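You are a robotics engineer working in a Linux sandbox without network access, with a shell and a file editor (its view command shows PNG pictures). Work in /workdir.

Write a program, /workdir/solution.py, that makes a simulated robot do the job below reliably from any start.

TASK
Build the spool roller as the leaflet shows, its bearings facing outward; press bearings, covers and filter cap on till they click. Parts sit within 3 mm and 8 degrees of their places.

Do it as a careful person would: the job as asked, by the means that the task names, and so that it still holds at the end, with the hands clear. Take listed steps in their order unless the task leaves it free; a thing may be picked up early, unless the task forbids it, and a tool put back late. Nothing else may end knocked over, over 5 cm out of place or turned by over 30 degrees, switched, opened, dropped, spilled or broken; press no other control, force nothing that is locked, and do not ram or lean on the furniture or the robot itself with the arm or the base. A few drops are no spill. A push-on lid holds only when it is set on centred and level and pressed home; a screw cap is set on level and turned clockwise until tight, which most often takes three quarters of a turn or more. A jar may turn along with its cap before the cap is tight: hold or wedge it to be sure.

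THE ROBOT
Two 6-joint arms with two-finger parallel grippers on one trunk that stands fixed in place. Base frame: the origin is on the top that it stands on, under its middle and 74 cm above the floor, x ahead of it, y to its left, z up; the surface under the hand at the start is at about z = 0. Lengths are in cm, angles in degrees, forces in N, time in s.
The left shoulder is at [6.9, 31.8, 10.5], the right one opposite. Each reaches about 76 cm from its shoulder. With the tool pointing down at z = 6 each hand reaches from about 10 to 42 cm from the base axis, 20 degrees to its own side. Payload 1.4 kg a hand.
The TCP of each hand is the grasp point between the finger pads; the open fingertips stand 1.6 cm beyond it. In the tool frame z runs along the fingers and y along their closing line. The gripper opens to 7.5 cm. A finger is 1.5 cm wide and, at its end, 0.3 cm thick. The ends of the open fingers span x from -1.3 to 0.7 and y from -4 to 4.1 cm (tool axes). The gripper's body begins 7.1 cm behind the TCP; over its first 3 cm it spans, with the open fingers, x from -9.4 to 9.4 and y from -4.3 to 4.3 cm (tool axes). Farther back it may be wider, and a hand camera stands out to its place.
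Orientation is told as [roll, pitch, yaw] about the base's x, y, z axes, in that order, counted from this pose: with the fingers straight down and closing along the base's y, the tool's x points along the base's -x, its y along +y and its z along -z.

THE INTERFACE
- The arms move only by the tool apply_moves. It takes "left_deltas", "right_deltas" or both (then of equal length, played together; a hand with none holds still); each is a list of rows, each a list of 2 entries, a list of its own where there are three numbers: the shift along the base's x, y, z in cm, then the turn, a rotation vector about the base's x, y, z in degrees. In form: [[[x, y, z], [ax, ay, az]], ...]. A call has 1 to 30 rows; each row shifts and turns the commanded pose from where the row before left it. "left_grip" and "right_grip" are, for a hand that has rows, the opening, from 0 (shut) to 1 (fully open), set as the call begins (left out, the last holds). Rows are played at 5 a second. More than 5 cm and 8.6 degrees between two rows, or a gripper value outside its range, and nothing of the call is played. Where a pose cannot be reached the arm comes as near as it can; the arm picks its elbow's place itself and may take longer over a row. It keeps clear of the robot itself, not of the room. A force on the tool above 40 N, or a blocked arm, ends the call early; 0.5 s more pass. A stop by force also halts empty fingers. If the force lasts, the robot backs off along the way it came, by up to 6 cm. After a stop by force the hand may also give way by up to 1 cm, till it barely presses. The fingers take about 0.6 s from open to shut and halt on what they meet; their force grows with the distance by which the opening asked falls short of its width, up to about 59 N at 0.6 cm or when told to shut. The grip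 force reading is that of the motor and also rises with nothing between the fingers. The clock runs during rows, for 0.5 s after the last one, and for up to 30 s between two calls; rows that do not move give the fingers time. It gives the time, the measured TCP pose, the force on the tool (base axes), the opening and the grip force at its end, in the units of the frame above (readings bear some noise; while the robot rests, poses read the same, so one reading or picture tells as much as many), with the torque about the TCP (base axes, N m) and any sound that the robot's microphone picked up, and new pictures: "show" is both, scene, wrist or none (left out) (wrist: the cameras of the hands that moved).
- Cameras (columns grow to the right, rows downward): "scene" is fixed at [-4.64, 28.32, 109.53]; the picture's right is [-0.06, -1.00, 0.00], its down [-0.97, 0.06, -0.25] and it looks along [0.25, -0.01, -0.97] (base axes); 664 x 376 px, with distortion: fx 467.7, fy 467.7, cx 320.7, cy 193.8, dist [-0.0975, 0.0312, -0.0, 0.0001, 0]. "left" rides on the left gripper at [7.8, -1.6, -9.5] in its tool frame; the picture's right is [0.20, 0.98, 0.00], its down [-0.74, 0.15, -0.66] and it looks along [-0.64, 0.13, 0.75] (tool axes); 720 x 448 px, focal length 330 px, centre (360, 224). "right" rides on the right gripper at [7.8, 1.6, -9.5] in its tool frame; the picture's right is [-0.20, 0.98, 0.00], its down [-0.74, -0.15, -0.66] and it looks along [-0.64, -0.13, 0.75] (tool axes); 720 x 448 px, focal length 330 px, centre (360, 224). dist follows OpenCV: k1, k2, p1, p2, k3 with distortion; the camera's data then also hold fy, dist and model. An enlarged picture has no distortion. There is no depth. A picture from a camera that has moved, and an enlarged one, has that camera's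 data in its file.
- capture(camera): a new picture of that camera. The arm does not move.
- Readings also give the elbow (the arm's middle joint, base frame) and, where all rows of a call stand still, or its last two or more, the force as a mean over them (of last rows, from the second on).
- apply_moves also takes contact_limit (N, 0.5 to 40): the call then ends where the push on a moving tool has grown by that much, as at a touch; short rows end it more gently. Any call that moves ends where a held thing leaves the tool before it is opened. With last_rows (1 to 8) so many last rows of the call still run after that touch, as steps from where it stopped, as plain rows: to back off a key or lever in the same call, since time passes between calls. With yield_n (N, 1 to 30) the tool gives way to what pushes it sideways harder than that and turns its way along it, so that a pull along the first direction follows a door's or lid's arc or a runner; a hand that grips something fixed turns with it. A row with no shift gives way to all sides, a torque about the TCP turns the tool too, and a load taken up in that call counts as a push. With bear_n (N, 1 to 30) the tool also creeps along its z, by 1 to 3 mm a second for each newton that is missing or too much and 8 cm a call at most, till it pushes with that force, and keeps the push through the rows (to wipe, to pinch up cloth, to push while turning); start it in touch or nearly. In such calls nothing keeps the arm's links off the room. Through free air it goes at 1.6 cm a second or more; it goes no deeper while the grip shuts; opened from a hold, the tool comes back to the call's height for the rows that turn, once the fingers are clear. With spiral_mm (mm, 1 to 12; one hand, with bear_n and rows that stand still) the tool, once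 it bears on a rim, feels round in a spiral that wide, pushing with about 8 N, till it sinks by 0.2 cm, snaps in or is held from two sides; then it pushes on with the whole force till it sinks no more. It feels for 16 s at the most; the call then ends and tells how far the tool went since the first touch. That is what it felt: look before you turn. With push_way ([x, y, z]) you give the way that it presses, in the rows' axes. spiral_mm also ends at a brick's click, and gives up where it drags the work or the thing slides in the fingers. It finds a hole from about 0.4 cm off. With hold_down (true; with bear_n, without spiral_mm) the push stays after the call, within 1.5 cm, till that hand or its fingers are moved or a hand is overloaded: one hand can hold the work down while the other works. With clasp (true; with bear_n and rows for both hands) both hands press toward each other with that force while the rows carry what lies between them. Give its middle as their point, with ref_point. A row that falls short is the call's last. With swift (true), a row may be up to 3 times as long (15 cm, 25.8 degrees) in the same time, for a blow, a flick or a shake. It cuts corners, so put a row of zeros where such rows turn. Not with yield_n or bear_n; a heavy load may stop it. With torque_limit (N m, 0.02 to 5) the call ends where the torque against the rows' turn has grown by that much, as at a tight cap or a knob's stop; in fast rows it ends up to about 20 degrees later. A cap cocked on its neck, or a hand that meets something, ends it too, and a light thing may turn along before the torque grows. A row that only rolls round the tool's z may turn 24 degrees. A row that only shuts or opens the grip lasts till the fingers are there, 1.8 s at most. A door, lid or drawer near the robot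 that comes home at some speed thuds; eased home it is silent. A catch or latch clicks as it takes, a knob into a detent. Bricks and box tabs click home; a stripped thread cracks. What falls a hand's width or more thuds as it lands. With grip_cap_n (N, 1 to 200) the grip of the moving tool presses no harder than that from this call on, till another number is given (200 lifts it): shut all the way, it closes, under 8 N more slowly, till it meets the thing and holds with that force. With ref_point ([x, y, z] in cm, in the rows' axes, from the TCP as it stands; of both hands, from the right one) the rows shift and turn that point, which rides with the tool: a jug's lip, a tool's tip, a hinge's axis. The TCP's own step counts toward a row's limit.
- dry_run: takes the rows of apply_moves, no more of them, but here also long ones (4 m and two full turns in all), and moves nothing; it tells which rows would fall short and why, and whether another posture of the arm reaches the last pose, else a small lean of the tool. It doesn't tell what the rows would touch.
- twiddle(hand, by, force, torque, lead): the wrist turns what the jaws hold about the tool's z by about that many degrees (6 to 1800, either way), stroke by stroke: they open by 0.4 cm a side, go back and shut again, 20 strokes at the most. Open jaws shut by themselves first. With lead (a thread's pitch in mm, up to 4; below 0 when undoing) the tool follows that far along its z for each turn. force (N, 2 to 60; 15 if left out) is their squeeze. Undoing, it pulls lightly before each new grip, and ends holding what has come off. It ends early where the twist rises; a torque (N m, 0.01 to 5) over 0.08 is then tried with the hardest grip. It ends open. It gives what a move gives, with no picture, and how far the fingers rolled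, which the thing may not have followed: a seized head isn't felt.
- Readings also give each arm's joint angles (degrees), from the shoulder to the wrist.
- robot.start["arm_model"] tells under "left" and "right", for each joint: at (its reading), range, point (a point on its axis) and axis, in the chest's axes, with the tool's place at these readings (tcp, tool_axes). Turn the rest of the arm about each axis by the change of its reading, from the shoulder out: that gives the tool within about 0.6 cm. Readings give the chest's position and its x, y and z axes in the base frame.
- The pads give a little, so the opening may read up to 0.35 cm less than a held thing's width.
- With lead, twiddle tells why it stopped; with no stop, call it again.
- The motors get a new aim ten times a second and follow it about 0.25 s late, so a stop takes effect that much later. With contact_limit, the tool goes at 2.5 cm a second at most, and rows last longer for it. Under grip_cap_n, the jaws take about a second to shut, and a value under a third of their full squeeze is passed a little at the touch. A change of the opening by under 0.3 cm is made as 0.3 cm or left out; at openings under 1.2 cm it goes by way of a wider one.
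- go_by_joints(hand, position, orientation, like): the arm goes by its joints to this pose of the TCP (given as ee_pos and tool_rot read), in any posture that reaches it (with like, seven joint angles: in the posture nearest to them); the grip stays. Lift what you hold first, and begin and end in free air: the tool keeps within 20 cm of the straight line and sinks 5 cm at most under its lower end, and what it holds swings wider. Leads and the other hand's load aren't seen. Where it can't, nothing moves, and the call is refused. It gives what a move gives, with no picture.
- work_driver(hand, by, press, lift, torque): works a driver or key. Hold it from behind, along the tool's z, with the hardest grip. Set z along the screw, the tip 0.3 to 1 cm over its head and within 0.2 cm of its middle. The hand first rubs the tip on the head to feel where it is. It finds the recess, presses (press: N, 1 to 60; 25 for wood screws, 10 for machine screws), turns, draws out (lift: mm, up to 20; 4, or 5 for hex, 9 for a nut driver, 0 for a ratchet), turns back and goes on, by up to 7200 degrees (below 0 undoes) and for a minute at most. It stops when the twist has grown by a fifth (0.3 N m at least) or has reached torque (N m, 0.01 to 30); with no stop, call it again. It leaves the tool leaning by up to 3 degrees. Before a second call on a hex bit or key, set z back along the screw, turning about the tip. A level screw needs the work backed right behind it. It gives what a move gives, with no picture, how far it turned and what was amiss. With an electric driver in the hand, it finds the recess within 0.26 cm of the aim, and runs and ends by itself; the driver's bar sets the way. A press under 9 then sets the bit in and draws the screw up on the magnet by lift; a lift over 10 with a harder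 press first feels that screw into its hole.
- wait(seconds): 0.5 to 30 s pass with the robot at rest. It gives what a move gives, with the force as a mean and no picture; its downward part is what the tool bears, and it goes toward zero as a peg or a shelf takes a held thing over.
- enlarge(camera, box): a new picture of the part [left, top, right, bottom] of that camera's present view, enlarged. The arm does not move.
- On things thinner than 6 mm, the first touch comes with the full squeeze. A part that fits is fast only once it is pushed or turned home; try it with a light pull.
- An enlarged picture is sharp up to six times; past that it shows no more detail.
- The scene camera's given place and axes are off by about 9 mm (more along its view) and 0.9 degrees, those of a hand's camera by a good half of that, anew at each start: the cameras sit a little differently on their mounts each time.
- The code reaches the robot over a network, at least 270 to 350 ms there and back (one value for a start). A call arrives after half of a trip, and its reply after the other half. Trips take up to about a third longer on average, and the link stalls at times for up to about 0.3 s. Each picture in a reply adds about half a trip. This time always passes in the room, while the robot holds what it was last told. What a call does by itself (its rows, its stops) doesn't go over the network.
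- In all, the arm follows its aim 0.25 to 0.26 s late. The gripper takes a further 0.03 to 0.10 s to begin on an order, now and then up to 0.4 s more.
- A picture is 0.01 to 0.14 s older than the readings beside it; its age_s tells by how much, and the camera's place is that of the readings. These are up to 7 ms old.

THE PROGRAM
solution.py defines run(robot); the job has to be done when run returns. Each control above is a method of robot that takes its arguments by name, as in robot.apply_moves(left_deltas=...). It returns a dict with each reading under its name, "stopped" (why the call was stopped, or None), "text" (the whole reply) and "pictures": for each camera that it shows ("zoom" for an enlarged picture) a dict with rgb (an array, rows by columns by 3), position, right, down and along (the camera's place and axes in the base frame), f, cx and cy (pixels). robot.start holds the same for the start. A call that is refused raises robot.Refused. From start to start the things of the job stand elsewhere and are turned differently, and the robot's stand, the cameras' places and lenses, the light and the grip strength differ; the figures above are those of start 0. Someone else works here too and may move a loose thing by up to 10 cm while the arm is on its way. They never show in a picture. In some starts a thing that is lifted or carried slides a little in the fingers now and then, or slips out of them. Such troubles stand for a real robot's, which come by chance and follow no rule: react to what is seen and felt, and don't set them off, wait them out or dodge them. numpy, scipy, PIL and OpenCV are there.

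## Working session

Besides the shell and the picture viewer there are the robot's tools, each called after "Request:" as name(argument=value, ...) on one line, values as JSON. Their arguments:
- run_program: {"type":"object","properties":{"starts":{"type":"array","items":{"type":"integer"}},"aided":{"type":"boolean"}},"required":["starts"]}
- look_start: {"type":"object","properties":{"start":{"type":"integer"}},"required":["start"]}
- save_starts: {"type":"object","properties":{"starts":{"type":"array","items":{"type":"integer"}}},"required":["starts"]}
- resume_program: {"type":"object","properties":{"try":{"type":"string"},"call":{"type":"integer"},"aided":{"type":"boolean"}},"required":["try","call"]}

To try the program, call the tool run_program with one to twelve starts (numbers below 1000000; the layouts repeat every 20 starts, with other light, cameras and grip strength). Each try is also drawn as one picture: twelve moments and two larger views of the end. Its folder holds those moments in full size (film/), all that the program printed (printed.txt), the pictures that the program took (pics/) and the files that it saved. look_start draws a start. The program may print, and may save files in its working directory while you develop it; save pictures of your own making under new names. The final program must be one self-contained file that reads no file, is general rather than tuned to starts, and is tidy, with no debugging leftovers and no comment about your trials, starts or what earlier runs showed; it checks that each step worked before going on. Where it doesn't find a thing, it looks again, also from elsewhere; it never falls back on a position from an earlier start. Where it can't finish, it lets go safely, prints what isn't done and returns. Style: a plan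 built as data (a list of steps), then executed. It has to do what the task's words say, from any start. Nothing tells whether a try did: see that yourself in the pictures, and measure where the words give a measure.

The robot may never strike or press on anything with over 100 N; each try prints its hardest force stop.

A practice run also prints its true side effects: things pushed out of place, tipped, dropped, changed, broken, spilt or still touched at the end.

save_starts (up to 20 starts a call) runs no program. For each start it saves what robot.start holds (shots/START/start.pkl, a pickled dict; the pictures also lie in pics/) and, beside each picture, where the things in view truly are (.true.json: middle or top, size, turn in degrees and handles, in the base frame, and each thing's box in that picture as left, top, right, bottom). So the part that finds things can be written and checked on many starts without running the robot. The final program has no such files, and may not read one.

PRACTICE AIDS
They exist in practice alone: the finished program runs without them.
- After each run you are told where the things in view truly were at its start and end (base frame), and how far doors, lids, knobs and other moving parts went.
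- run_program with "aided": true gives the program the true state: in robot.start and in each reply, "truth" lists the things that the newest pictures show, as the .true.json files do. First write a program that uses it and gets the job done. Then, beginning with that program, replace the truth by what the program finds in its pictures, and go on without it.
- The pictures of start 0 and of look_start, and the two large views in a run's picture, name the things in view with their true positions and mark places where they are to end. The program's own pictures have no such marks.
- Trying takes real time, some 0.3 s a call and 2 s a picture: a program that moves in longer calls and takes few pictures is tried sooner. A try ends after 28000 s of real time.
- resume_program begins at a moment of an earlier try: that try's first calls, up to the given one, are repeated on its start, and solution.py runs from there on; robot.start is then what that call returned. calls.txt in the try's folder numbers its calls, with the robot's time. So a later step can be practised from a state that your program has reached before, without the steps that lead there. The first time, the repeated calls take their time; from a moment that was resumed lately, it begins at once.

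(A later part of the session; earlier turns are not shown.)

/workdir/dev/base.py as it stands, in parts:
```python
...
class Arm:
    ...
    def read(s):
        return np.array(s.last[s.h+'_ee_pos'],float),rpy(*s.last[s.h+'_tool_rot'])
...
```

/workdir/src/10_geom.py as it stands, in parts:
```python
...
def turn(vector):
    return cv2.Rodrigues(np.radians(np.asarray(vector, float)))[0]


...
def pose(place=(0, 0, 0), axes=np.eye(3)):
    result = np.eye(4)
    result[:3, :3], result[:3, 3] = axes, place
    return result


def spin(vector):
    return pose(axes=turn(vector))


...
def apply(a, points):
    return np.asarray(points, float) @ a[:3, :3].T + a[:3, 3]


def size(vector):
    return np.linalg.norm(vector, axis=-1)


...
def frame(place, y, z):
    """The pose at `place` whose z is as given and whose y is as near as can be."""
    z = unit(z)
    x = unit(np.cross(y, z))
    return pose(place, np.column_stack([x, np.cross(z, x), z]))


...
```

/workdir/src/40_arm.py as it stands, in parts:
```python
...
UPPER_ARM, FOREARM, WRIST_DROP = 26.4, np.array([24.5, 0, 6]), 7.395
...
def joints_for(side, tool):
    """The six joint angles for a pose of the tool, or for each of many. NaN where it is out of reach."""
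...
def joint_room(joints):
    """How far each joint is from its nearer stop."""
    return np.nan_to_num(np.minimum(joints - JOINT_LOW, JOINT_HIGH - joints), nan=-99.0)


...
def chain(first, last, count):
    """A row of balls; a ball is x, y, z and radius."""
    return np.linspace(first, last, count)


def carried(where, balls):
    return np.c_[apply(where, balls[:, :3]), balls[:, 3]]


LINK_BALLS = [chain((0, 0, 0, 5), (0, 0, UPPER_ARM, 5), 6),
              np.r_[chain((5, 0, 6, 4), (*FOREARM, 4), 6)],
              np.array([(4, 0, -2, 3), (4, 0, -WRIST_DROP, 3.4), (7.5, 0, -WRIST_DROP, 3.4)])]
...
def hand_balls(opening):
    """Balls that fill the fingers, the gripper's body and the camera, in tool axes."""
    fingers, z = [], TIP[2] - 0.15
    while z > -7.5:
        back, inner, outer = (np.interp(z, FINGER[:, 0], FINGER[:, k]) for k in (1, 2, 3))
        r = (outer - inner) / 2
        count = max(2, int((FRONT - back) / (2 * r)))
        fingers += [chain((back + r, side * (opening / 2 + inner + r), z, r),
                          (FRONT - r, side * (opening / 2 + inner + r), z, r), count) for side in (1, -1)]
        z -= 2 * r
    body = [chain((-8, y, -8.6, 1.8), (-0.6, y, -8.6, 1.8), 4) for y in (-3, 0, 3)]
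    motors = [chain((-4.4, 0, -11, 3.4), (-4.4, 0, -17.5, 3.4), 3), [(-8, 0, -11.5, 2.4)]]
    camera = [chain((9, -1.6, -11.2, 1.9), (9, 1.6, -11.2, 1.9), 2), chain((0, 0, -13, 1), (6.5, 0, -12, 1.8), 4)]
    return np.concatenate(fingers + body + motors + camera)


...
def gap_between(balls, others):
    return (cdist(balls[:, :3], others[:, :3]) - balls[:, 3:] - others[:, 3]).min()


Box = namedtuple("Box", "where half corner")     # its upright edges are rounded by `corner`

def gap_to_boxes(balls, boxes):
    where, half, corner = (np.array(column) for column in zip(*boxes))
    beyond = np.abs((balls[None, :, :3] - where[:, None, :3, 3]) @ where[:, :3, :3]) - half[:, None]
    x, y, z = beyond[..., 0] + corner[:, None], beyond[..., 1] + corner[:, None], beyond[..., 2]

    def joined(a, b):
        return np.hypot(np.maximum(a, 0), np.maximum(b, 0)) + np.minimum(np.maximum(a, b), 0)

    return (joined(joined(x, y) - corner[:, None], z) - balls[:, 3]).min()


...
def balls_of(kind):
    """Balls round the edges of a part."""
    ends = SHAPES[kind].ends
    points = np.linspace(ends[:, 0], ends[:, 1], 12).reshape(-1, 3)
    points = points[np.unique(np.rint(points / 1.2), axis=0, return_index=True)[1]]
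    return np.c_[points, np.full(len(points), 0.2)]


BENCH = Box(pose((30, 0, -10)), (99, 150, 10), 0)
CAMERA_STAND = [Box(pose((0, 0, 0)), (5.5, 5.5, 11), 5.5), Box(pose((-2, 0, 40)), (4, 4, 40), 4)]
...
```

View /tmp/a.png

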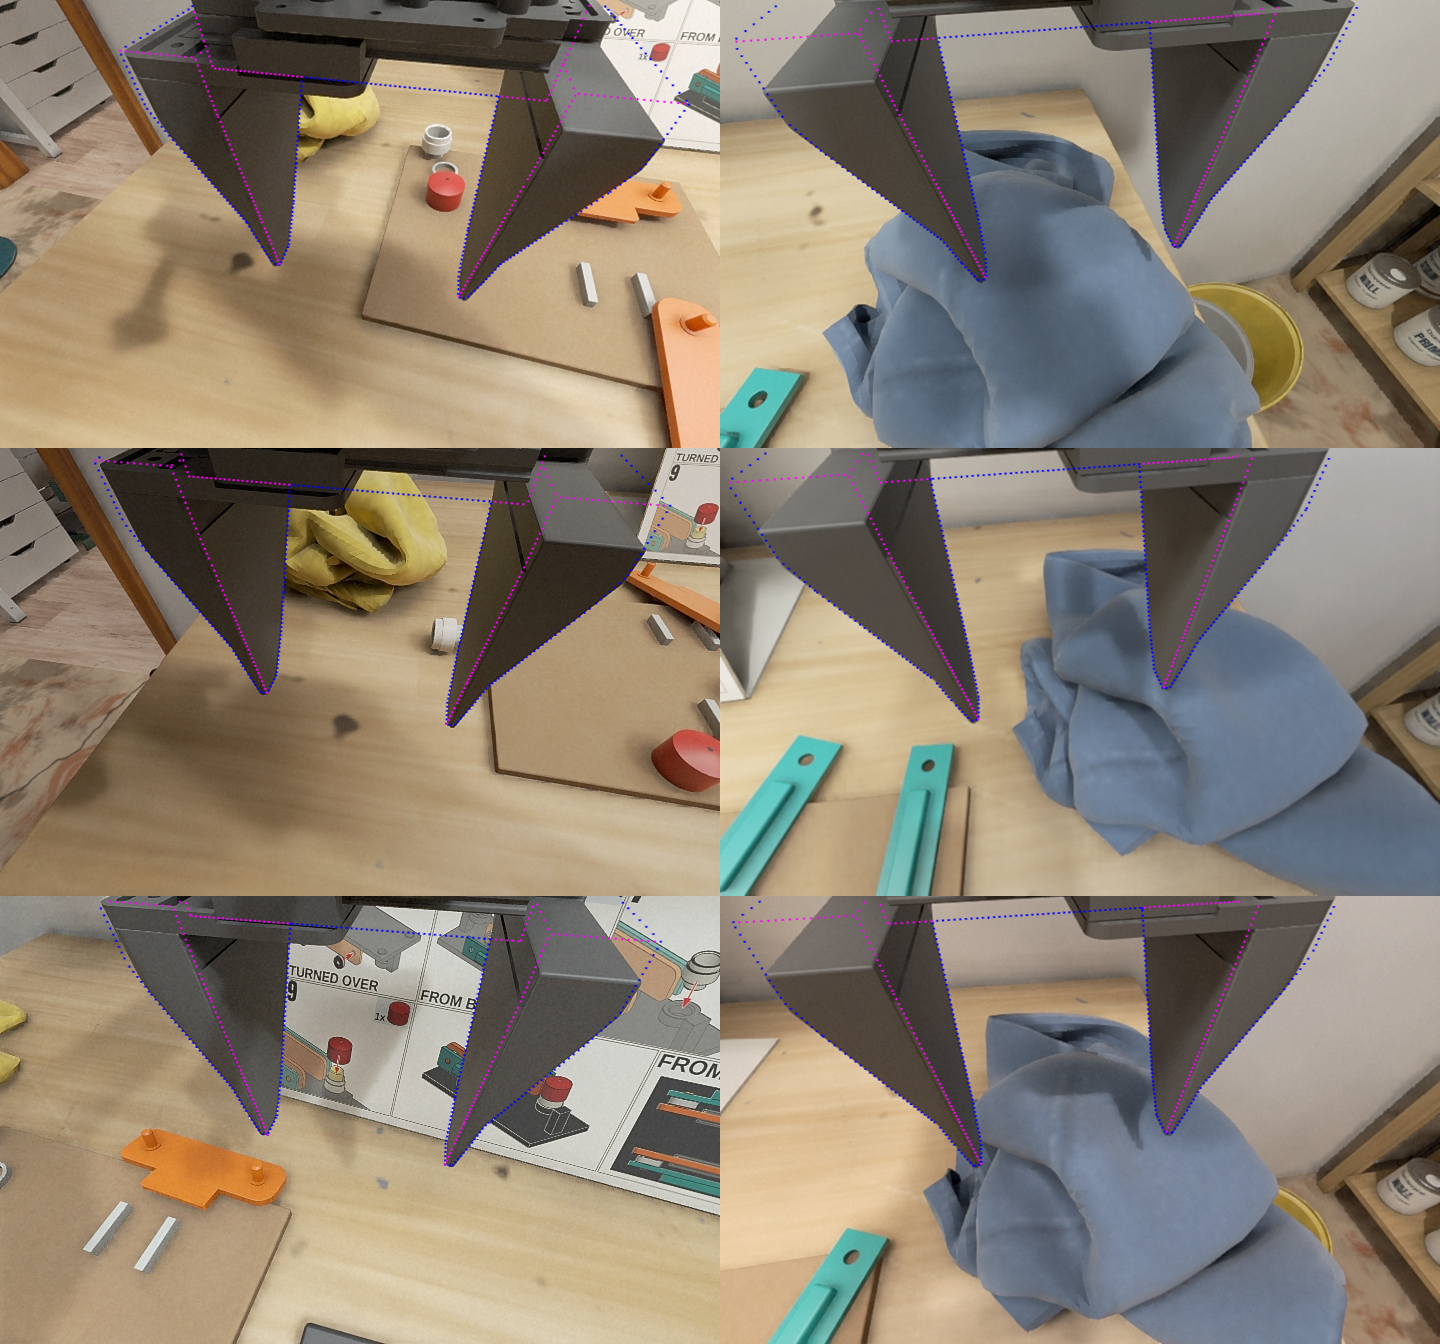

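```bash
cd /workdir; python - <<'E'
s=open('src/40_arm.py').read()
s=s.replace('''    return np.concatenate(fingers + body + motors + camera)
''','''    balls = np.concatenate(fingers + body + motors + camera)
    balls[:, 3] += 0.03 * size(balls[:, :3] - TIP)
    return balls
''').replace('''in tool axes."""
    fingers, z''','''in tool axes, with room for a lean."""
    fingers, z''').replace("count = max(2, int((FRONT - back) / (2 * r)))","count = int((FRONT - back) / (2 * r)) + 1").replace("z -= 2 * r","z -= 1.7 * r")
s=s.replace("def gap_to_boxes(balls, boxes):\n",'def gap_to_boxes(balls, boxes):\n    """For each ball, the gap to the nearest box."""\n').replace("return (joined(joined(x, y) - corner[:, None], z) - balls[:, 3]).min()","return joined(joined(x, y) - corner[:, None], z).min(0) - balls[:, 3]")
s=s.replace('''    return np.c_[apply(where, balls[:, :3]), balls[:, 3]]
''','''    """The balls at a pose, or at each of many poses in turn."""
    places = balls[:, :3] @ np.swapaxes(where[..., :3, :3], -1, -2) + where[..., None, :3, 3]
    return np.c_[places.reshape(-1, 3), np.resize(balls[:, 3], places.size // 3)]
''').replace("np.r_[chain((5, 0, 6, 4), (*FOREARM, 4), 6)]","chain((5, 0, 6, 4), (*FOREARM, 4), 6)")
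open('src/40_arm.py','w').write(s)
E
cat > src/45_grasps.py <<'E'
# ---------------------------------------------------------------- grasps and hand-overs

# `tool` is the hand's pose in the part's frame, `width` what the fingers then span, `gap` their opening on the way.
Grasp = namedtuple("Grasp", "name tool width gap cost")


def grasps_at(name, tip, along, closing, width, gap, cost=0.0, rolls=(0, 180), yaws=(0,)):
    """Grasps with the finger ends at `tip`: rolled about the hand's own z, and yawed about the part's z."""
    return [Grasp(name, spin(yaw * Z) @ frame(tip, closing, along) @ spin(roll * Z) @ pose(-TIP), width, gap, cost)
            for yaw in yaws for roll in rolls]


def round_grasps(top, bottom, side):
    """Each argument is the height of the finger ends on the part's axis, and the part's width there."""
    ring = range(0, 360, 30)
    return (grasps_at("mount", top[0] * Z, -Z, Y, top[1], top[1] + 1.4, rolls=ring)
            + grasps_at("bottom", bottom[0] * Z, Z, Y, bottom[1], bottom[1] + 1.4, rolls=ring)
            + grasps_at("side", (-0.5, 0, side[0]), -X, Y, side[1], side[1] + 1.4, yaws=ring))


GRASPS = {
    "cheek": (grasps_at("mount", (0, -0.4, 0), -Y, Z, 0.6, 2.4)
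              + [grasp for x in (-1, 1) for grasp in
                 grasps_at("pin", (x * PIN_X, 0, 0.6), -Z, Y, 0.72, 2.4, rolls=range(0, 360, 90))
                 + grasps_at("end", (x * 4.3, -1.05, 0), -x * X, -x * Z, 0.6, 2.4, rolls=[0])
                 + grasps_at("slant", (x * 0.8, -1.6, 0), (-x, 1, 0), Z, 0.6, 2.4)]
              + grasps_at("tab", (0, -1.3, 0), Y, Z, 0.6, 2.4)
              + grasps_at("edges", (0, -0.85, 0.2), Z, Y, 4.9, 6.3, cost=20)),
    "cover": (grasps_at("mount", (0, 0.5, 0), -Y, Z, 0.44, 1.8, yaws=(0, 180))
              + grasps_at("rib", (2.2, 0, 0.4), -Z, Y, 0.85, 2.2, yaws=(0, 180))
              + grasps_at("edges", (3.3, 0, 0.2), Z, Y, 2.8, 4.2, cost=20, yaws=(0, 180))),
    "bearing": (grasps_at("mount", (0.5, 0, 0), -X, Z, 0.7, 1.9, yaws=range(0, 360, 30))
                + [grasp for z in (Z, -Z) for grasp in grasps_at("rim", 0.45 * z, z, Y, 2.2, 3.6, rolls=range(0, 360, 30))]),
    "cup": round_grasps((-0.2, 2.8), (0.6, 2.8), (0.1, 2.8)),
    "plug": round_grasps((0.4, 2.0), (-0.4, 2.0), (0, 2.0)),
    "cap": round_grasps((-0.3, 3.1), (0, 3.1), (-0.2, 3.1)),
}
BACK_OFF = 4.0       # a hand comes in straight from this far
MEETING_LOW, MEETING_HIGH = np.array([11, -16, 3]), np.array([36, 20, 24])


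def backed(tool, distance):
    return tool @ pose(-distance * Z)


def hands_fit(giving, taking):
    """The least gap between the hands while one comes in open, and then the other leaves open."""
    return min(gap_between(carried(holder.tool, hand_balls(holder.width)),
                           carried(backed(mover.tool, distance), hand_balls(mover.gap)))
               for holder, mover in ((giving, taking), (taking, giving)) for distance in (0, 0.6, 1.5, BACK_OFF))


def find_meeting(kind, grasps, boxes, rounds=4):
    """A low pose of the part at which both hands have their grasps (a dict by side), and its cost; or None."""
    def reach_cost(parts):
        cost = parts[:, 2, 3] + 0.15 * size(parts[:, :2, 3] - (15, 4))
        for side, grasp in grasps.items():
            for distance in (0, BACK_OFF):
                room = joint_room(joints_for(side, parts @ backed(grasp.tool, distance)))
                cost += 0.02 * (np.maximum(18 - room, 0) ** 2).sum(1) + 100 * (room.min(1) < 5)
        return cost

    def room_cost(parts):
        balls = np.concatenate([balls_of(kind)] + [carried(backed(grasp.tool, distance), hand_balls(grasp.gap)[-50:])
                                                   for grasp in grasps.values() for distance in (0, BACK_OFF)])
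        gaps = gap_to_boxes(carried(parts, balls), boxes).reshape(len(parts), -1).min(1)
        return 6 * np.maximum(2 - gaps, 0) + 100 * (gaps < 1)

    def scattered(places, turns):
        parts = np.tile(np.eye(4), (len(places), 1, 1))
        parts[:, :3, 3], parts[:, :3, :3] = places, turns
        return parts

    parts = scattered(RANDOM.uniform(MEETING_LOW, MEETING_HIGH, (8000, 3)), Rotation.random(8000, RANDOM).as_matrix())
    parts = parts[np.argsort(reach_cost(parts) - parts[:, 2, 3])[:150]]
    for spread in 0.75 ** np.arange(rounds * 2):
        costs = reach_cost(parts) + room_cost(parts)
        order = np.argsort(costs)
        best, cost = parts[order[0]], costs[order[0]]
        seeds = parts[np.repeat(order[:10], 10)]
        turns = Rotation.from_rotvec(RANDOM.normal(0, 0.2 * spread, (100, 3))).as_matrix() @ seeds[:, :3, :3]
        places = np.clip(RANDOM.normal(seeds[:, :3, 3], 3 * spread), MEETING_LOW, MEETING_HIGH)
        parts = np.r_[seeds[::10], scattered(places, turns)]
    return (best, cost) if cost < 100 else None


E
cat > dev/t_meet.py <<'E'
exec(open('/workdir/dev/lib.py').read())
boxes=[BENCH,*CAMERA_STAND,Box(pose((31,0,0)),(10,13,2.3),0),Box(pose((29,24,0)),(5,10,6),0),Box(pose((66,20,0)),(20,25,30),0)]
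def show(kind,l,r):
    G=GRASPS[kind];g=hands_fit(G[l],G[r])
    if g<0.05: return
    t=time.time();m=find_meeting(kind,{'left':G[l],'right':G[r]},boxes)
    if m is None: print(kind,l,G[l].name,r,G[r].name,'gap %.2f'%g,'none');return
    P,c=m
    print(kind,l,G[l].name,r,G[r].name,'gap %.2f cost %.1f'%(g,c),P[:3,3].round(0),'L',joints_for('left',P@G[l].tool).round(0),'R',joints_for('right',P@G[r].tool).round(0),'%.1fs'%(time.time()-t))
def idx(k,n): return [i for i,g in enumerate(GRASPS[k]) if g.name in n]
for r in idx('cheek',('end','slant','tab')):
    for l in idx('cheek',('mount','pin')): show('cheek',l,r)
for l in idx('cover',('mount',))[:2]:
    for r in idx('cover',('rib',)): show('cover',l,r)
for l in idx('bearing',('mount',))[:1]:
    for r in idx('bearing',('rim',)): show('bearing',l,r)
for k in ('cup','plug','cap'):
  for l in [0,12,24,25]:
    for r in range(len(GRASPS[k])):
        if (r<24 and r%3==0) or (r>=24 and (r//2)%3==0): show(k,l,r)
E
python dev/t_meet.py
```

```text
cheek 0 mount 6 end gap 2.67 cost 6.9 [16.  4.  7.] L [ 75. -16. 132.  35. 106.  24.] R [ 36.  20. 118.  51.  33.  77.] 0.1s
cheek 1 mount 6 end gap 3.75 cost 15.8 [36.  4. 11.] L [ 37. -11. 158. -37.  94. 103.] R [ 26.   9. 152. -58.  55. 103.] 0.1s
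cheek 9 pin 6 end gap 8.13 cost 6.8 [14.  8.  6.] L [ 119.  -16.  148.   60.  124. -102.] R [ 49.  20. 107.  37.  31.  -3.] 0.1s
cheek 10 pin 6 end gap 7.13 cost 4.7 [15.  4.  5.] L [ 58. -25. 143.  41.  90.  72.] R [ 37.   1. 153. -24.  32.  48.] 0.1s
cheek 11 pin 6 end gap 5.13 cost 4.8 [14.  5.  5.] L [ 83. -16. 136.  46. 105.  15.] R [ 41.   8. 144. -16.  26.  36.] 0.1s
cheek 12 pin 6 end gap 7.15 cost 5.0 [16.  3.  5.] L [ 77. -28. 147.  39.  87. -93.] R [ 36.  -2. 154. -18.  34.  54.] 0.1s
cheek 0 mount 7 slant gap 1.30 cost 9.9 [16.  4.  9.] L [ 95. -36. 161.  -6. 140.  18.] R [ 39.  22. 115.  54.  27.  72.] 0.1s
cheek 1 mount 7 slant gap 1.28 cost 9.9 [11.  8.  9.] L [129.  -0. 155.  40. 162. -75.] R [ 51.  26. 110.  53.  28.  80.] 0.1s
cheek 2 pin 7 slant gap 1.16 cost 6.8 [21.  7.  6.] L [ 58. -25. 141.  37.  91.  99.] R [ 47.   2. 152. -40.  56.  58.] 0.1s
cheek 3 pin 7 slant gap 0.89 cost 6.5 [13.  7.  6.] L [ 63. -30. 140.  33.  77.  47.] R [ 52.   9. 127.  15.  42.  50.] 0.1s
cheek 4 pin 7 slant gap 1.64 cost 5.4 [19. -0.  5.] L [ 86.  25.  94.  56. 120.  -8.] R [ 35.  23. 113.  50.  23. -29.] 0.1s
cheek 5 pin 7 slant gap 1.69 cost 5.2 [15. 12.  4.] L [117.  -7. 151.  41. 138. -82.] R [ 60.  10. 129.  -9.  56.  26.] 0.1s
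cheek 9 pin 7 slant gap 4.37 cost 5.0 [16.  6.  5.] L [ 49. -34. 149.  41.  91. 101.] R [ 49.   4. 156. -43.  47.  56.] 0.1s
cheek 10 pin 7 slant gap 3.47 cost 3.7 [16.  5.  3.] L [ 82. -20. 141.  43. 127.  64.] R [ 46.   9. 134.   2.  34.  10.] 0.1s
cheek 11 pin 7 slant gap 2.64 cost 4.4 [15.  5.  4.] L [ 88. -31. 154.  25. 116. -48.] R [ 56.  -9. 152. -18.  62.  45.] 0.1s
cheek 12 pin 7 slant gap 3.74 cost 3.9 [13.  5.  4.] L [ 107.  -21.  153.   42.  127. -102.] R [ 52.  -2. 153. -26.  46.  34.] 0.1s
cheek 0 mount 8 slant gap 1.31 cost 9.5 [18. -2.  8.] L [ 65. -24. 158. -22.  80.  -2.] R [ 36. -23. 150.  12.  30. -43.] 0.1s
cheek 1 mount 8 slant gap 1.29 cost 11.1 [18. -3. 10.] L [ 40.  20. 117.  43.  27.  69.] R [101. -30. 158.  -3. 152.  12.] 0.1s
cheek 5 pin 8 slant gap 0.48 cost 9.0 [32.  8.  6.] L [ 18.  -1. 126.  52.  58. 101.] R [ 75.  16. 136. -30. 128. -91.] 0.1s
cheek 9 pin 8 slant gap 4.34 cost 6.7 [ 17. -15.   4.] L [54. 35. 93. 20. 47. 44.] R [114.  -3. 149.  55. 142. -15.] 0.1s
cheek 10 pin 8 slant gap 3.45 cost 6.5 [14.  4.  6.] L [ 40.  -3. 132.  40.  52.  -0.] R [ 71. -26. 156.  -2.  69. -86.] 0.1s
cheek 11 pin 8 slant gap 2.63 cost 7.2 [15.  3.  7.] L [ 56. -23. 141.  34.  66. -70.] R [ 68. -29. 157.   0.  68. -98.] 0.1s
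cheek 12 pin 8 slant gap 3.72 cost 10.8 [30. 10.  8.] L [  8.  12. 116.  51.  45.  91.] R [ 79.  16. 124.  -7. 132. -93.] 0.1s
cheek 0 mount 13 end gap 3.75 cost 7.8 [14.  8.  7.] L [ 108.  -12.  143.   54.  131. -104.] R [ 45.  27. 101.  58.  38.  65.] 0.1s
cheek 1 mount 13 end gap 2.67 cost 6.9 [16.  3.  7.] L [ 88. -15. 136.  27. 121.  11.] R [ 38. -11. 147.  17.  43. 101.] 0.1s
cheek 2 pin 13 end gap 5.13 cost 6.3 [16. 15.  4.] L [ 41. -33. 144.  58.  77. -33.] R [ 66.  13. 156. -58.  53. -98.] 0.1s
cheek 3 pin 13 end gap 7.13 cost 7.0 [12.  2.  6.] L [ 74. -43. 159.  26.  69. -89.] R [ 70. -39. 153.  20.  62. -93.] 0.1s
cheek 4 pin 13 end gap 8.13 cost 6.8 [14. -8.  5.] L [ 55.  18. 108.  53.  69. 101.] R [132. -19. 159.  30. 158.  -7.] 0.1s
cheek 5 pin 13 end gap 7.15 cost 7.2 [12. -1.  6.] L [ 48.  -1. 137.  30.  51.  48.] R [ 81. -55. 160.  22.  81. -75.] 0.1s
cheek 0 mount 14 slant gap 1.29 cost 11.7 [18. -4. 10.] L [ 41.  13. 127.  21.  26.  80.] R [103. -31. 158.  -2. 152.   3.] 0.1s
cheek 1 mount 14 slant gap 1.31 cost 8.5 [15.  4.  8.] L [ 40. -26. 155.   5.  33. -16.] R [ 58. -23. 158. -21.  59.   9.] 0.1s
cheek 2 pin 14 slant gap 2.63 cost 4.6 [15.  4.  5.] L [ 65. -29. 150.  27.  82.  53.] R [ 45.  15. 124.  24.  33.  31.] 0.1s
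cheek 3 pin 14 slant gap 3.45 cost 4.7 [13.  4.  5.] L [ 77. -37. 154.  23.  76. -34.] R [ 49.   4. 137.  12.  42.  57.] 0.1s
cheek 4 pin 14 slant gap 4.34 cost 5.3 [13.  8.  5.] L [112. -40. 157.  38. 110. -83.] R [ 52.  18. 122.  15.  34.  38.] 0.1s
cheek 5 pin 14 slant gap 3.72 cost 5.2 [17.  6.  5.] L [ 41. -33. 155.  37.  68.  95.] R [ 48.  -0. 148. -18.  50.  65.] 0.1s
cheek 12 pin 14 slant gap 0.48 cost 4.9 [16.  2.  5.] L [ 43.   1. 129.  35.  58.  92.] R [ 46. -10. 157. -13.  51.  73.] 0.1s
cheek 0 mount 15 slant gap 1.28 cost 16.1 [35. -3. 13.] L [ 29.  14. 143. -56.  51.  99.] R [ 15.  13. 152. -66.  36. 101.] 0.1s
cheek 1 mount 15 slant gap 1.30 cost 9.9 [15.  3. 10.] L [100. -34. 159.  -5. 142.  17.] R [ 40.  13. 126.  41.  26.  81.] 0.1s
cheek 2 pin 15 slant gap 2.64 cost 5.8 [16. -4.  5.] L [ 50.  10. 125.  33.  40.   1.] R [ 64. -40. 156.  21.  69. -79.] 0.1s
cheek 3 pin 15 slant gap 3.47 cost 6.1 [19.  7.  5.] L [ 59. -36. 149.  39.  70. -73.] R [ 71. -14. 156. -17.  75. -97.] 0.1s
cheek 4 pin 15 slant gap 4.37 cost 10.2 [27. -3.  8.] L [ 32.  22. 100.  64.  60. 101.] R [ 83.  -6. 146.  -3. 140. -63.] 0.1s
cheek 5 pin 15 slant gap 3.74 cost 5.9 [12.  8.  5.] L [ 22. -17. 159.  51.  39.  74.] R [ 69.  -8. 142.   1.  51. -79.] 0.1s
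cheek 9 pin 15 slant gap 1.64 cost 4.3 [15.  1.  4.] L [ 45.  26. 104.  53.  38.  -6.] R [ 67. -27. 157.  -0.  65. -69.] 0.1s
cheek 10 pin 15 slant gap 0.89 cost 5.8 [16.  3.  5.] L [ 53.   1. 118.  46.  54. -79.] R [ 68. -27. 160.  -8.  67. -83.] 0.1s
cheek 11 pin 15 slant gap 1.16 cost 11.0 [28.  7.  8.] L [ 29.   7. 109.  63.  60.  77.] R [ 87.  40.  94.  37. 165. -36.] 0.1s
cheek 12 pin 15 slant gap 1.69 cost 6.2 [13. -4.  5.] L [ 51.  23. 109.  43.  43.  75.] R [ 94. -41. 157.  18. 103. -54.] 0.1s
cheek 0 mount 16 tab gap 1.14 cost 18.7 [29. -2. 16.] L [ 35.   3. 156. -70.  27. -88.] R [ 18.   4. 155. -69.  26.  91.] 0.1s
cheek 1 mount 16 tab gap 1.14 cost 19.7 [21. -5. 18.] L [ 43.  -5. 153. -66.  37.  28.] R [ 23. -43. 158. -15.  29.  12.] 0.1s
cheek 2 pin 16 tab gap 1.79 cost 5.4 [16.  6.  5.] L [ 68. -38. 154.  27.  91.  78.] R [ 53.  -3. 142.  -4.  56.  51.] 0.1s
cheek 3 pin 16 tab gap 2.43 cost 5.8 [15.  1.  5.] L [ 78. -29. 150.  14.  84. -12.] R [ 55. -17. 145.  12.  70.  61.] 0.1s
cheek 4 pin 16 tab gap 3.26 cost 4.9 [14. 13.  4.] L [114. -32. 153.  40. 120. -37.] R [ 58.  25. 111.  14.  42.  37.] 0.1s
cheek 5 pin 16 tab gap 2.57 cost 7.7 [25.  1.  6.] L [ 31.   7. 120.  56.  55.  88.] R [ 46. -15. 155. -14.  79.  86.] 0.1s
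cheek 9 pin 16 tab gap 2.16 cost 4.3 [14.  7.  4.] L [ 51. -50. 160.  35.  93.  93.] R [ 53.  23. 111.  31.  37.  18.] 0.1s
cheek 10 pin 16 tab gap 1.35 cost 3.8 [14.  4.  4.] L [ 67. -25. 144.  28. 100.  15.] R [ 48.  19. 117.  33.  35.  14.] 0.1s
cheek 11 pin 16 tab gap 1.54 cost 4.2 [13.  6.  4.] L [ 78. -36. 155.  26.  97. -86.] R [ 54.   2. 143.  -6.  50.  50.] 0.1s
cheek 12 pin 16 tab gap 2.20 cost 7.5 [25.  8.  6.] L [ 25.  12. 112.  58.  65.  95.] R [ 48.   4. 150. -37.  68.  83.] 0.1s
cheek 0 mount 17 tab gap 1.14 cost 18.1 [25.  5. 15.] L [ 19. -12. 160. -57.  23.  40.] R [ 34.   5. 147. -63.  29.  43.] 0.1s
cheek 1 mount 17 tab gap 1.14 cost 21.5 [26.  2. 19.] L [ 25.  -3. 156. -66.  32.  91.] R [ 34. -16. 161. -50.  27. -96.] 0.1s
cheek 2 pin 17 tab gap 1.54 cost 6.3 [13. -6.  5.] L [ 61.  -2. 144.  -2.  51.  63.] R [ 85. -43. 154.  31.  91. -76.] 0.1s
cheek 3 pin 17 tab gap 1.35 cost 6.0 [ 14. -13.   4.] L [ 70.  16. 108.  38.  50. -63.] R [117. -33. 157.  42. 135. -20.] 0.1s
cheek 4 pin 17 tab gap 2.16 cost 6.6 [14.  5.  6.] L [ 85. -34. 143.  39.  80. -81.] R [ 67. -18. 159. -16.  57. -96.] 0.1s
cheek 5 pin 17 tab gap 2.20 cost 5.7 [ 15. -11.   3.] L [ 59.  23. 104.  51.  59.  92.] R [118. -18. 159.  31. 149.  -9.] 0.1s
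cheek 9 pin 17 tab gap 3.26 cost 6.0 [ 13. -10.   4.] L [62. 42. 70. 61. 56. 17.] R [122. -27. 159.  31. 144. -17.] 0.1s
cheek 10 pin 17 tab gap 2.43 cost 6.0 [11. -7.  4.] L [ 70.  -6. 139.  -3.  74. -17.] R [ 94. -50. 160.  32.  96. -87.] 0.1s
cheek 11 pin 17 tab gap 1.79 cost 6.9 [ 13. -13.   4.] L [ 69.  11. 148. -40.  61. -99.] R [ 75. -50. 151.  55.  83. -94.] 0.1s
cheek 12 pin 17 tab gap 2.57 cost 7.2 [22.  9.  6.] L [ 24.   1. 124.  52.  64.  98.] R [ 75.  -0. 155. -39.  92. -89.] 0.1s
cover 0 mount 4 rib gap 0.94 cost 5.7 [15.  6.  5.] L [ 88. -21. 140.  43. 103. -82.] R [ 48.   9. 147. -34.  42.  56.] 0.1s
cover 0 mount 5 rib gap 0.15 cost 7.6 [14. -5.  6.] L [ 63. -13. 160. -23.  47. -94.] R [ 62. -23. 140.  41.  67. -97.] 0.1s
cover 0 mount 6 rib gap 0.09 cost 7.5 [14.  6.  7.] L [ 64. -30. 140.  46.  66. -93.] R [ 68. -16. 156. -16.  50. -91.] 0.1s
cover 1 mount 4 rib gap 0.09 cost 4.7 [13.  7.  4.] L [ 58. -40. 156.  29.  82.  76.] R [ 55.   7. 136.  -5.  51.  53.] 0.1s
cover 1 mount 6 rib gap 0.94 cost 5.9 [ 12. -10.   4.] L [ 61.  21. 114.  21.  47.  39.] R [115. -35. 156.  32. 123. -38.] 0.1s
cover 1 mount 7 rib gap 0.15 cost 5.4 [15.  3.  5.] L [ 61. -37. 159.  13.  88.  82.] R [ 54.  -3. 135.  17.  55.  40.] 0.1s
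bearing 0 mount 24 rim gap 0.39 cost 6.1 [ 23. -15.   3.] L [ 60.  18. 122.  -7.  76.  68.] R [ -1. -10. 153.  36.  48.  81.] 0.1s
bearing 0 mount 25 rim gap 0.09 cost 4.8 [13. -8.  3.] L [ 57.  23. 111.  28.  42.  16.] R [111. -19. 158.  28. 128. -90.] 0.1s
bearing 0 mount 41 rim gap 0.09 cost 4.5 [12. 11.  3.] L [127. -18. 158.  35. 147.  -5.] R [64. 29. 99. 44. 58. 77.] 0.1s
bearing 0 mount 42 rim gap 0.39 cost 5.8 [19.  6.  5.] L [ 88. -30. 159.   8. 119. -61.] R [ 47.  22. 110.  45.  50.  96.] 0.1s
cup 0 mount 12 bottom gap 0.15 cost 18.2 [17. 20. 11.] L [-81.  38. 169.  71.  62.  73.] R [ 60.  31. 118. -48.  41.  68.] 0.1s
cup 0 mount 15 bottom gap 0.94 cost 17.6 [27.  1. 16.] L [ 25.   2. 153. -69.  28.  56.] R [ 35. -12. 156. -50.  33. -41.] 0.1s
cup 0 mount 18 bottom gap 0.15 cost 16.1 [26. -2. 13.] L [ 31.  10. 150. -70.  31.  59.] R [ 23.   7. 156. -73.  24.  60.] 0.1s
cup 0 mount 21 bottom gap 0.94 cost 18.4 [30. -2. 16.] L [ 33.  -3. 155. -59.  29. -72.] R [ 24.  -3. 151. -61.  29.  22.] 0.1s
cup 12 bottom 0 mount gap 0.15 cost 19.9 [13. 20. 11.] L [-120.   29.  168.   73.  100.   58.] R [ 65.  30. 125. -64.  44.  57.] 0.1s
cup 12 bottom 3 mount gap 0.94 cost 16.9 [27.  2. 15.] L [ 25.  -4. 156. -62.  31.  50.] R [ 36.  -4. 156. -63.  30. -39.] 0.1s
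cup 12 bottom 6 mount gap 0.15 cost 17.1 [26.  3. 15.] L [ 22.  -3. 156. -61.  24.  56.] R [ 33.   8. 147. -66.  30.  58.] 0.1s
cup 12 bottom 9 mount gap 0.94 cost 19.8 [19.  5. 18.] L [ 37. -55. 162.  -8.  38. -45.] R [ 45.  -4. 156. -69.  45.  58.] 0.1s
cup 24 side 36 side gap 0.10 cost 15.7 [24.  2. 14.] L [ 26.  -1. 157. -66.  25.  46.] R [ 34.   3. 154. -68.  34.  47.] 0.1s
cup 24 side 37 side gap 0.10 cost 18.6 [27.  4. 16.] L [ 19.   3. 158. -71.  27.  98.] R [ 39.   1. 156. -67.  31. -82.] 0.1s
cup 25 side 36 side gap 0.10 cost 20.2 [28. -3. 18.] L [ 36.   1. 156. -70.  27. -87.] R [ 21.  -3. 153. -57.  30.  87.] 0.1s
cup 25 side 37 side gap 0.10 cost 15.8 [24. -2. 14.] L [ 34.   3. 154. -69.  34.  48.] R [ 26.  -2. 158. -65.  26.  47.] 0.1s
plug 0 mount 12 bottom gap 0.91 cost 19.6 [29.  5. 16.] L [ 13.   3. 156. -66.  22. 103.] R [ 37.   6. 151. -70.  28. -70.] 0.1s
plug 0 mount 15 bottom gap 1.47 cost 19.5 [25. -1. 18.] L [ 29.  -1. 152. -68.  29.  60.] R [ 33. -28. 157. -33.  33. -41.] 0.1s
plug 0 mount 18 bottom gap 0.91 cost 16.2 [25.  1. 14.] L [ 26.  -3. 158. -64.  27.  47.] R [ 30.   1. 154. -65.  29.  48.] 0.1s
plug 0 mount 21 bottom gap 1.47 cost 20.0 [20.  5. 18.] L [ 29. -52. 162. -15.  32. -15.] R [ 42.   2. 153. -70.  38.  83.] 0.1s
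plug 0 mount 30 side gap 0.26 cost 5.9 [18.  7.  5.] L [ 88. -35. 161.  11. 117. -58.] R [ 49.  23. 109.  46.  49.  99.] 0.1s
plug 0 mount 36 side gap 0.12 cost 15.0 [35. -5. 12.] L [ 61.  11. 152. -64. 128. 100.] R [ 15.  15. 153. -72.  38.  92.] 0.1s
plug 0 mount 37 side gap 0.10 cost 5.3 [17. -5.  4.] L [ 49.  24. 108.  50.  52.  88.] R [ 80. -29. 156.   8. 120.  28.] 0.1s
plug 0 mount 42 side gap 0.26 cost 6.7 [ 20. -16.   4.] L [ 70.  14. 126.  -8.  97.  92.] R [  1.   4. 140.  55.  52.  56.] 0.1s
plug 12 bottom 0 mount gap 0.91 cost 18.2 [11. 18. 12.] L [-105.   42.  168.   71.   72.  -78.] R [ 69.  13. 137. -44.  37. -88.] 0.1s
plug 12 bottom 3 mount gap 1.47 cost 18.2 [27.  3. 16.] L [ 19.   1. 157. -66.  25.  90.] R [ 33.  -3. 149. -58.  28.   4.] 0.1s
plug 12 bottom 6 mount gap 0.91 cost 20.4 [19.  6. 19.] L [ 34. -64. 161.  -2.  42. -27.] R [ 51. -16. 155. -55.  43. -19.] 0.1s
plug 12 bottom 9 mount gap 1.47 cost 18.7 [27. -3. 15.] L [ 37.  -1. 159. -71.  31. -65.] R [ 22. -14. 156. -49.  28.  20.] 0.1s
plug 12 bottom 24 side gap 0.10 cost 6.0 [18. -3.  5.] L [ 44.   7. 130.  27.  51.  89.] R [ 86. -14. 145.  12. 130.  19.] 0.1s
plug 12 bottom 25 side gap 0.12 cost 13.5 [33. -6. 10.] L [ 66.  19. 152. -71. 136. 103.] R [ 14.  16. 154. -69.  33.  86.] 0.1s
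plug 12 bottom 31 side gap 0.26 cost 5.6 [16. 12.  4.] L [110. -25. 157.  33. 141. -25.] R [58. 29. 99. 44. 53. 94.] 0.1s
plug 12 bottom 43 side gap 0.26 cost 6.6 [ 17. -16.   4.] L [ 69.  14. 126.  -6.  86.  92.] R [ -1.  -2. 148.  56.  51.  63.] 0.1s
plug 24 side 3 mount gap 0.26 cost 7.4 [23. -2.  6.] L [ 38.  18. 113.  48.  51.  98.] R [ 43. -23. 157.  -5.  76.  84.] 0.1s
plug 24 side 6 mount gap 0.12 cost 6.0 [14. 10.  5.] L [116.  -5. 151.  49. 140. -91.] R [ 56.  24. 106.  41.  48.  80.] 0.1s
plug 24 side 9 mount gap 0.26 cost 6.1 [ 17. -13.   3.] L [59. 37. 83. 59. 63. 85.] R [111. -12. 160.  25. 153. -13.] 0.1s
plug 24 side 12 bottom gap 0.10 cost 7.3 [20. -5.  6.] L [ 81.  -3. 137.  -3. 119.  -3.] R [ 30. -14. 148.  24.  52.  92.] 0.1s
plug 24 side 36 side gap 0.12 cost 16.9 [23. -0. 15.] L [ 32.  -5. 156. -63.  31.  42.] R [ 31.  -8. 157. -57.  32.  39.] 0.1s
plug 24 side 37 side gap 0.12 cost 20.2 [27. -4. 18.] L [ 40.  -2. 156. -65.  32. -88.] R [ 20.  -3. 155. -61.  27.  90.] 0.1s
plug 25 side 6 mount gap 0.10 cost 4.7 [17. -1.  4.] L [ 75. -17. 151.  -5. 102.  14.] R [ 41.   4. 133.  39.  51. 101.] 0.1s
plug 25 side 12 bottom gap 0.12 cost 6.7 [17. 12.  5.] L [109.  -7. 153.  53. 141. -97.] R [ 54.  30. 100.  38.  45.  74.] 0.1s
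plug 25 side 15 bottom gap 0.26 cost 7.3 [22. -2.  6.] L [ 39.  20. 113.  49.  46.  89.] R [ 79. -21. 151.   8. 109. -68.] 0.1s
plug 25 side 21 bottom gap 0.26 cost 7.2 [18. -2.  6.] L [ 43.  14. 121.  45.  47. 102.] R [ 54. -33. 161.   4.  84.  95.] 0.1s
plug 25 side 36 side gap 0.12 cost 18.2 [31.  1. 15.] L [ 22.  15. 145. -70.  25.  94.] R [ 32.   4. 157. -70.  29. -87.] 0.1s
plug 25 side 37 side gap 0.12 cost 18.5 [22.  4. 17.] L [ 29. -37. 160. -26.  35.  10.] R [ 41.  -4. 152. -65.  35.  21.] 0.1s
cap 0 mount 12 bottom gap 0.26 cost 19.2 [27.  4. 17.] L [ 19.  -4. 159. -64.  29.  85.] R [ 39.   3. 157. -70.  29. -93.] 0.1s
cap 0 mount 15 bottom gap 1.38 cost 17.5 [27.  2. 15.] L [ 22.   3. 152. -67.  25.  62.] R [ 35.  -8. 154. -55.  33. -31.] 0.1s
cap 0 mount 18 bottom gap 0.26 cost 18.3 [22.  3. 16.] L [ 27. -24. 161. -44.  29.  25.] R [ 39.  -8. 155. -60.  37.  29.] 0.1s
cap 0 mount 21 bottom gap 1.38 cost 17.7 [29. -1. 15.] L [ 32.  -1. 156. -67.  27. -56.] R [ 24.  -3. 150. -56.  29.  31.] 0.1s
cap 0 mount 30 side gap 0.23 cost 8.5 [28. -5.  6.] L [ 66.  -1. 139.  -5.  92. -92.] R [ 21.  12. 122.  45.  47.  86.] 0.1s
cap 0 mount 36 side gap 0.06 cost 7.4 [14. 11.  6.] L [ 122.  -16.  157.   52.  142. -101.] R [ 59.  15. 123.  14.  53. 100.] 0.1s
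cap 0 mount 42 side gap 0.23 cost 7.2 [ 19. -16.   4.] L [ 65.  18. 116.   5.  80.  80.] R [ -6.  -2. 150.  52.  45.  65.] 0.1s
cap 12 bottom 0 mount gap 0.26 cost 18.3 [29.  3. 16.] L [ 19.   8. 153. -70.  26.  96.] R [ 35.   4. 154. -69.  27. -83.] 0.1s
cap 12 bottom 3 mount gap 1.38 cost 17.8 [28.  3. 16.] L [ 21.  -2. 155. -62.  29.  67.] R [ 34.  -2. 149. -58.  26. -21.] 0.1s
cap 12 bottom 6 mount gap 0.26 cost 19.5 [32.  2. 16.] L [ 19.   8. 143. -58.  24.  66.] R [ 24.  18. 134. -65.  20.  72.] 0.1s
cap 12 bottom 9 mount gap 1.38 cost 18.8 [29. -3. 16.] L [ 35.  -6. 153. -51.  30. -79.] R [ 23.  -7. 155. -65.  28.  22.] 0.1s
cap 12 bottom 31 side gap 0.16 cost 6.2 [16. 12.  5.] L [110. -20. 157.  33. 144. -28.] R [ 58.  26. 105.  34.  55.  95.] 0.1s
cap 12 bottom 43 side gap 0.16 cost 7.3 [ 25. -16.   4.] L [ 60.  20. 115.   0.  83.  73.] R [ -3.   2. 142.  45.  45.  67.] 0.1s
cap 24 side 3 mount gap 0.23 cost 8.5 [26.  9.  7.] L [ 25.  -7. 129.  48.  70.  97.] R [ 51.  10. 147. -46.  74.  76.] 0.1s
cap 24 side 6 mount gap 0.06 cost 6.7 [12. -9.  5.] L [ 59.  24. 108.  43.  51.  88.] R [122.  -8. 154.  43. 141. -87.] 0.1s
cap 24 side 9 mount gap 0.23 cost 7.1 [18. -7.  5.] L [ 49.  21. 112.  43.  50. 100.] R [ 90. -33. 161.   9. 119. -58.] 0.1s
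cap 24 side 36 side gap 0.09 cost 16.3 [28.  2. 14.] L [ 23.   6. 151. -66.  27.  61.] R [ 28.  15. 142. -69.  23.  63.] 0.1s
cap 24 side 37 side gap 0.09 cost 18.9 [29.  4. 17.] L [ 19.   4. 153. -67.  26.  96.] R [ 37.   2. 153. -65.  29. -83.] 0.1s
cap 25 side 15 bottom gap 0.16 cost 5.8 [16. 15.  4.] L [  4. -29. 159.  54.  50.  99.] R [ 75.   9. 133. -11.  70. -94.] 0.1s
cap 25 side 21 bottom gap 0.16 cost 7.0 [20. -2.  6.] L [ 41.  22. 111.  56.  47.  91.] R [ 54. -29. 159.   2.  87. 100.] 0.1s
cap 25 side 36 side gap 0.09 cost 20.0 [13. 16. 13.] L [-33.  30. 167.  75.  28.   1.] R [ 73.   8. 143. -59.  67.   3.] 0.1s
cap 25 side 37 side gap 0.09 cost 19.0 [19.  6. 18.] L [ 30. -50. 159.  -9.  38.  10.] R [ 48.  -5. 154. -69.  41.  26.] 0.1s
```

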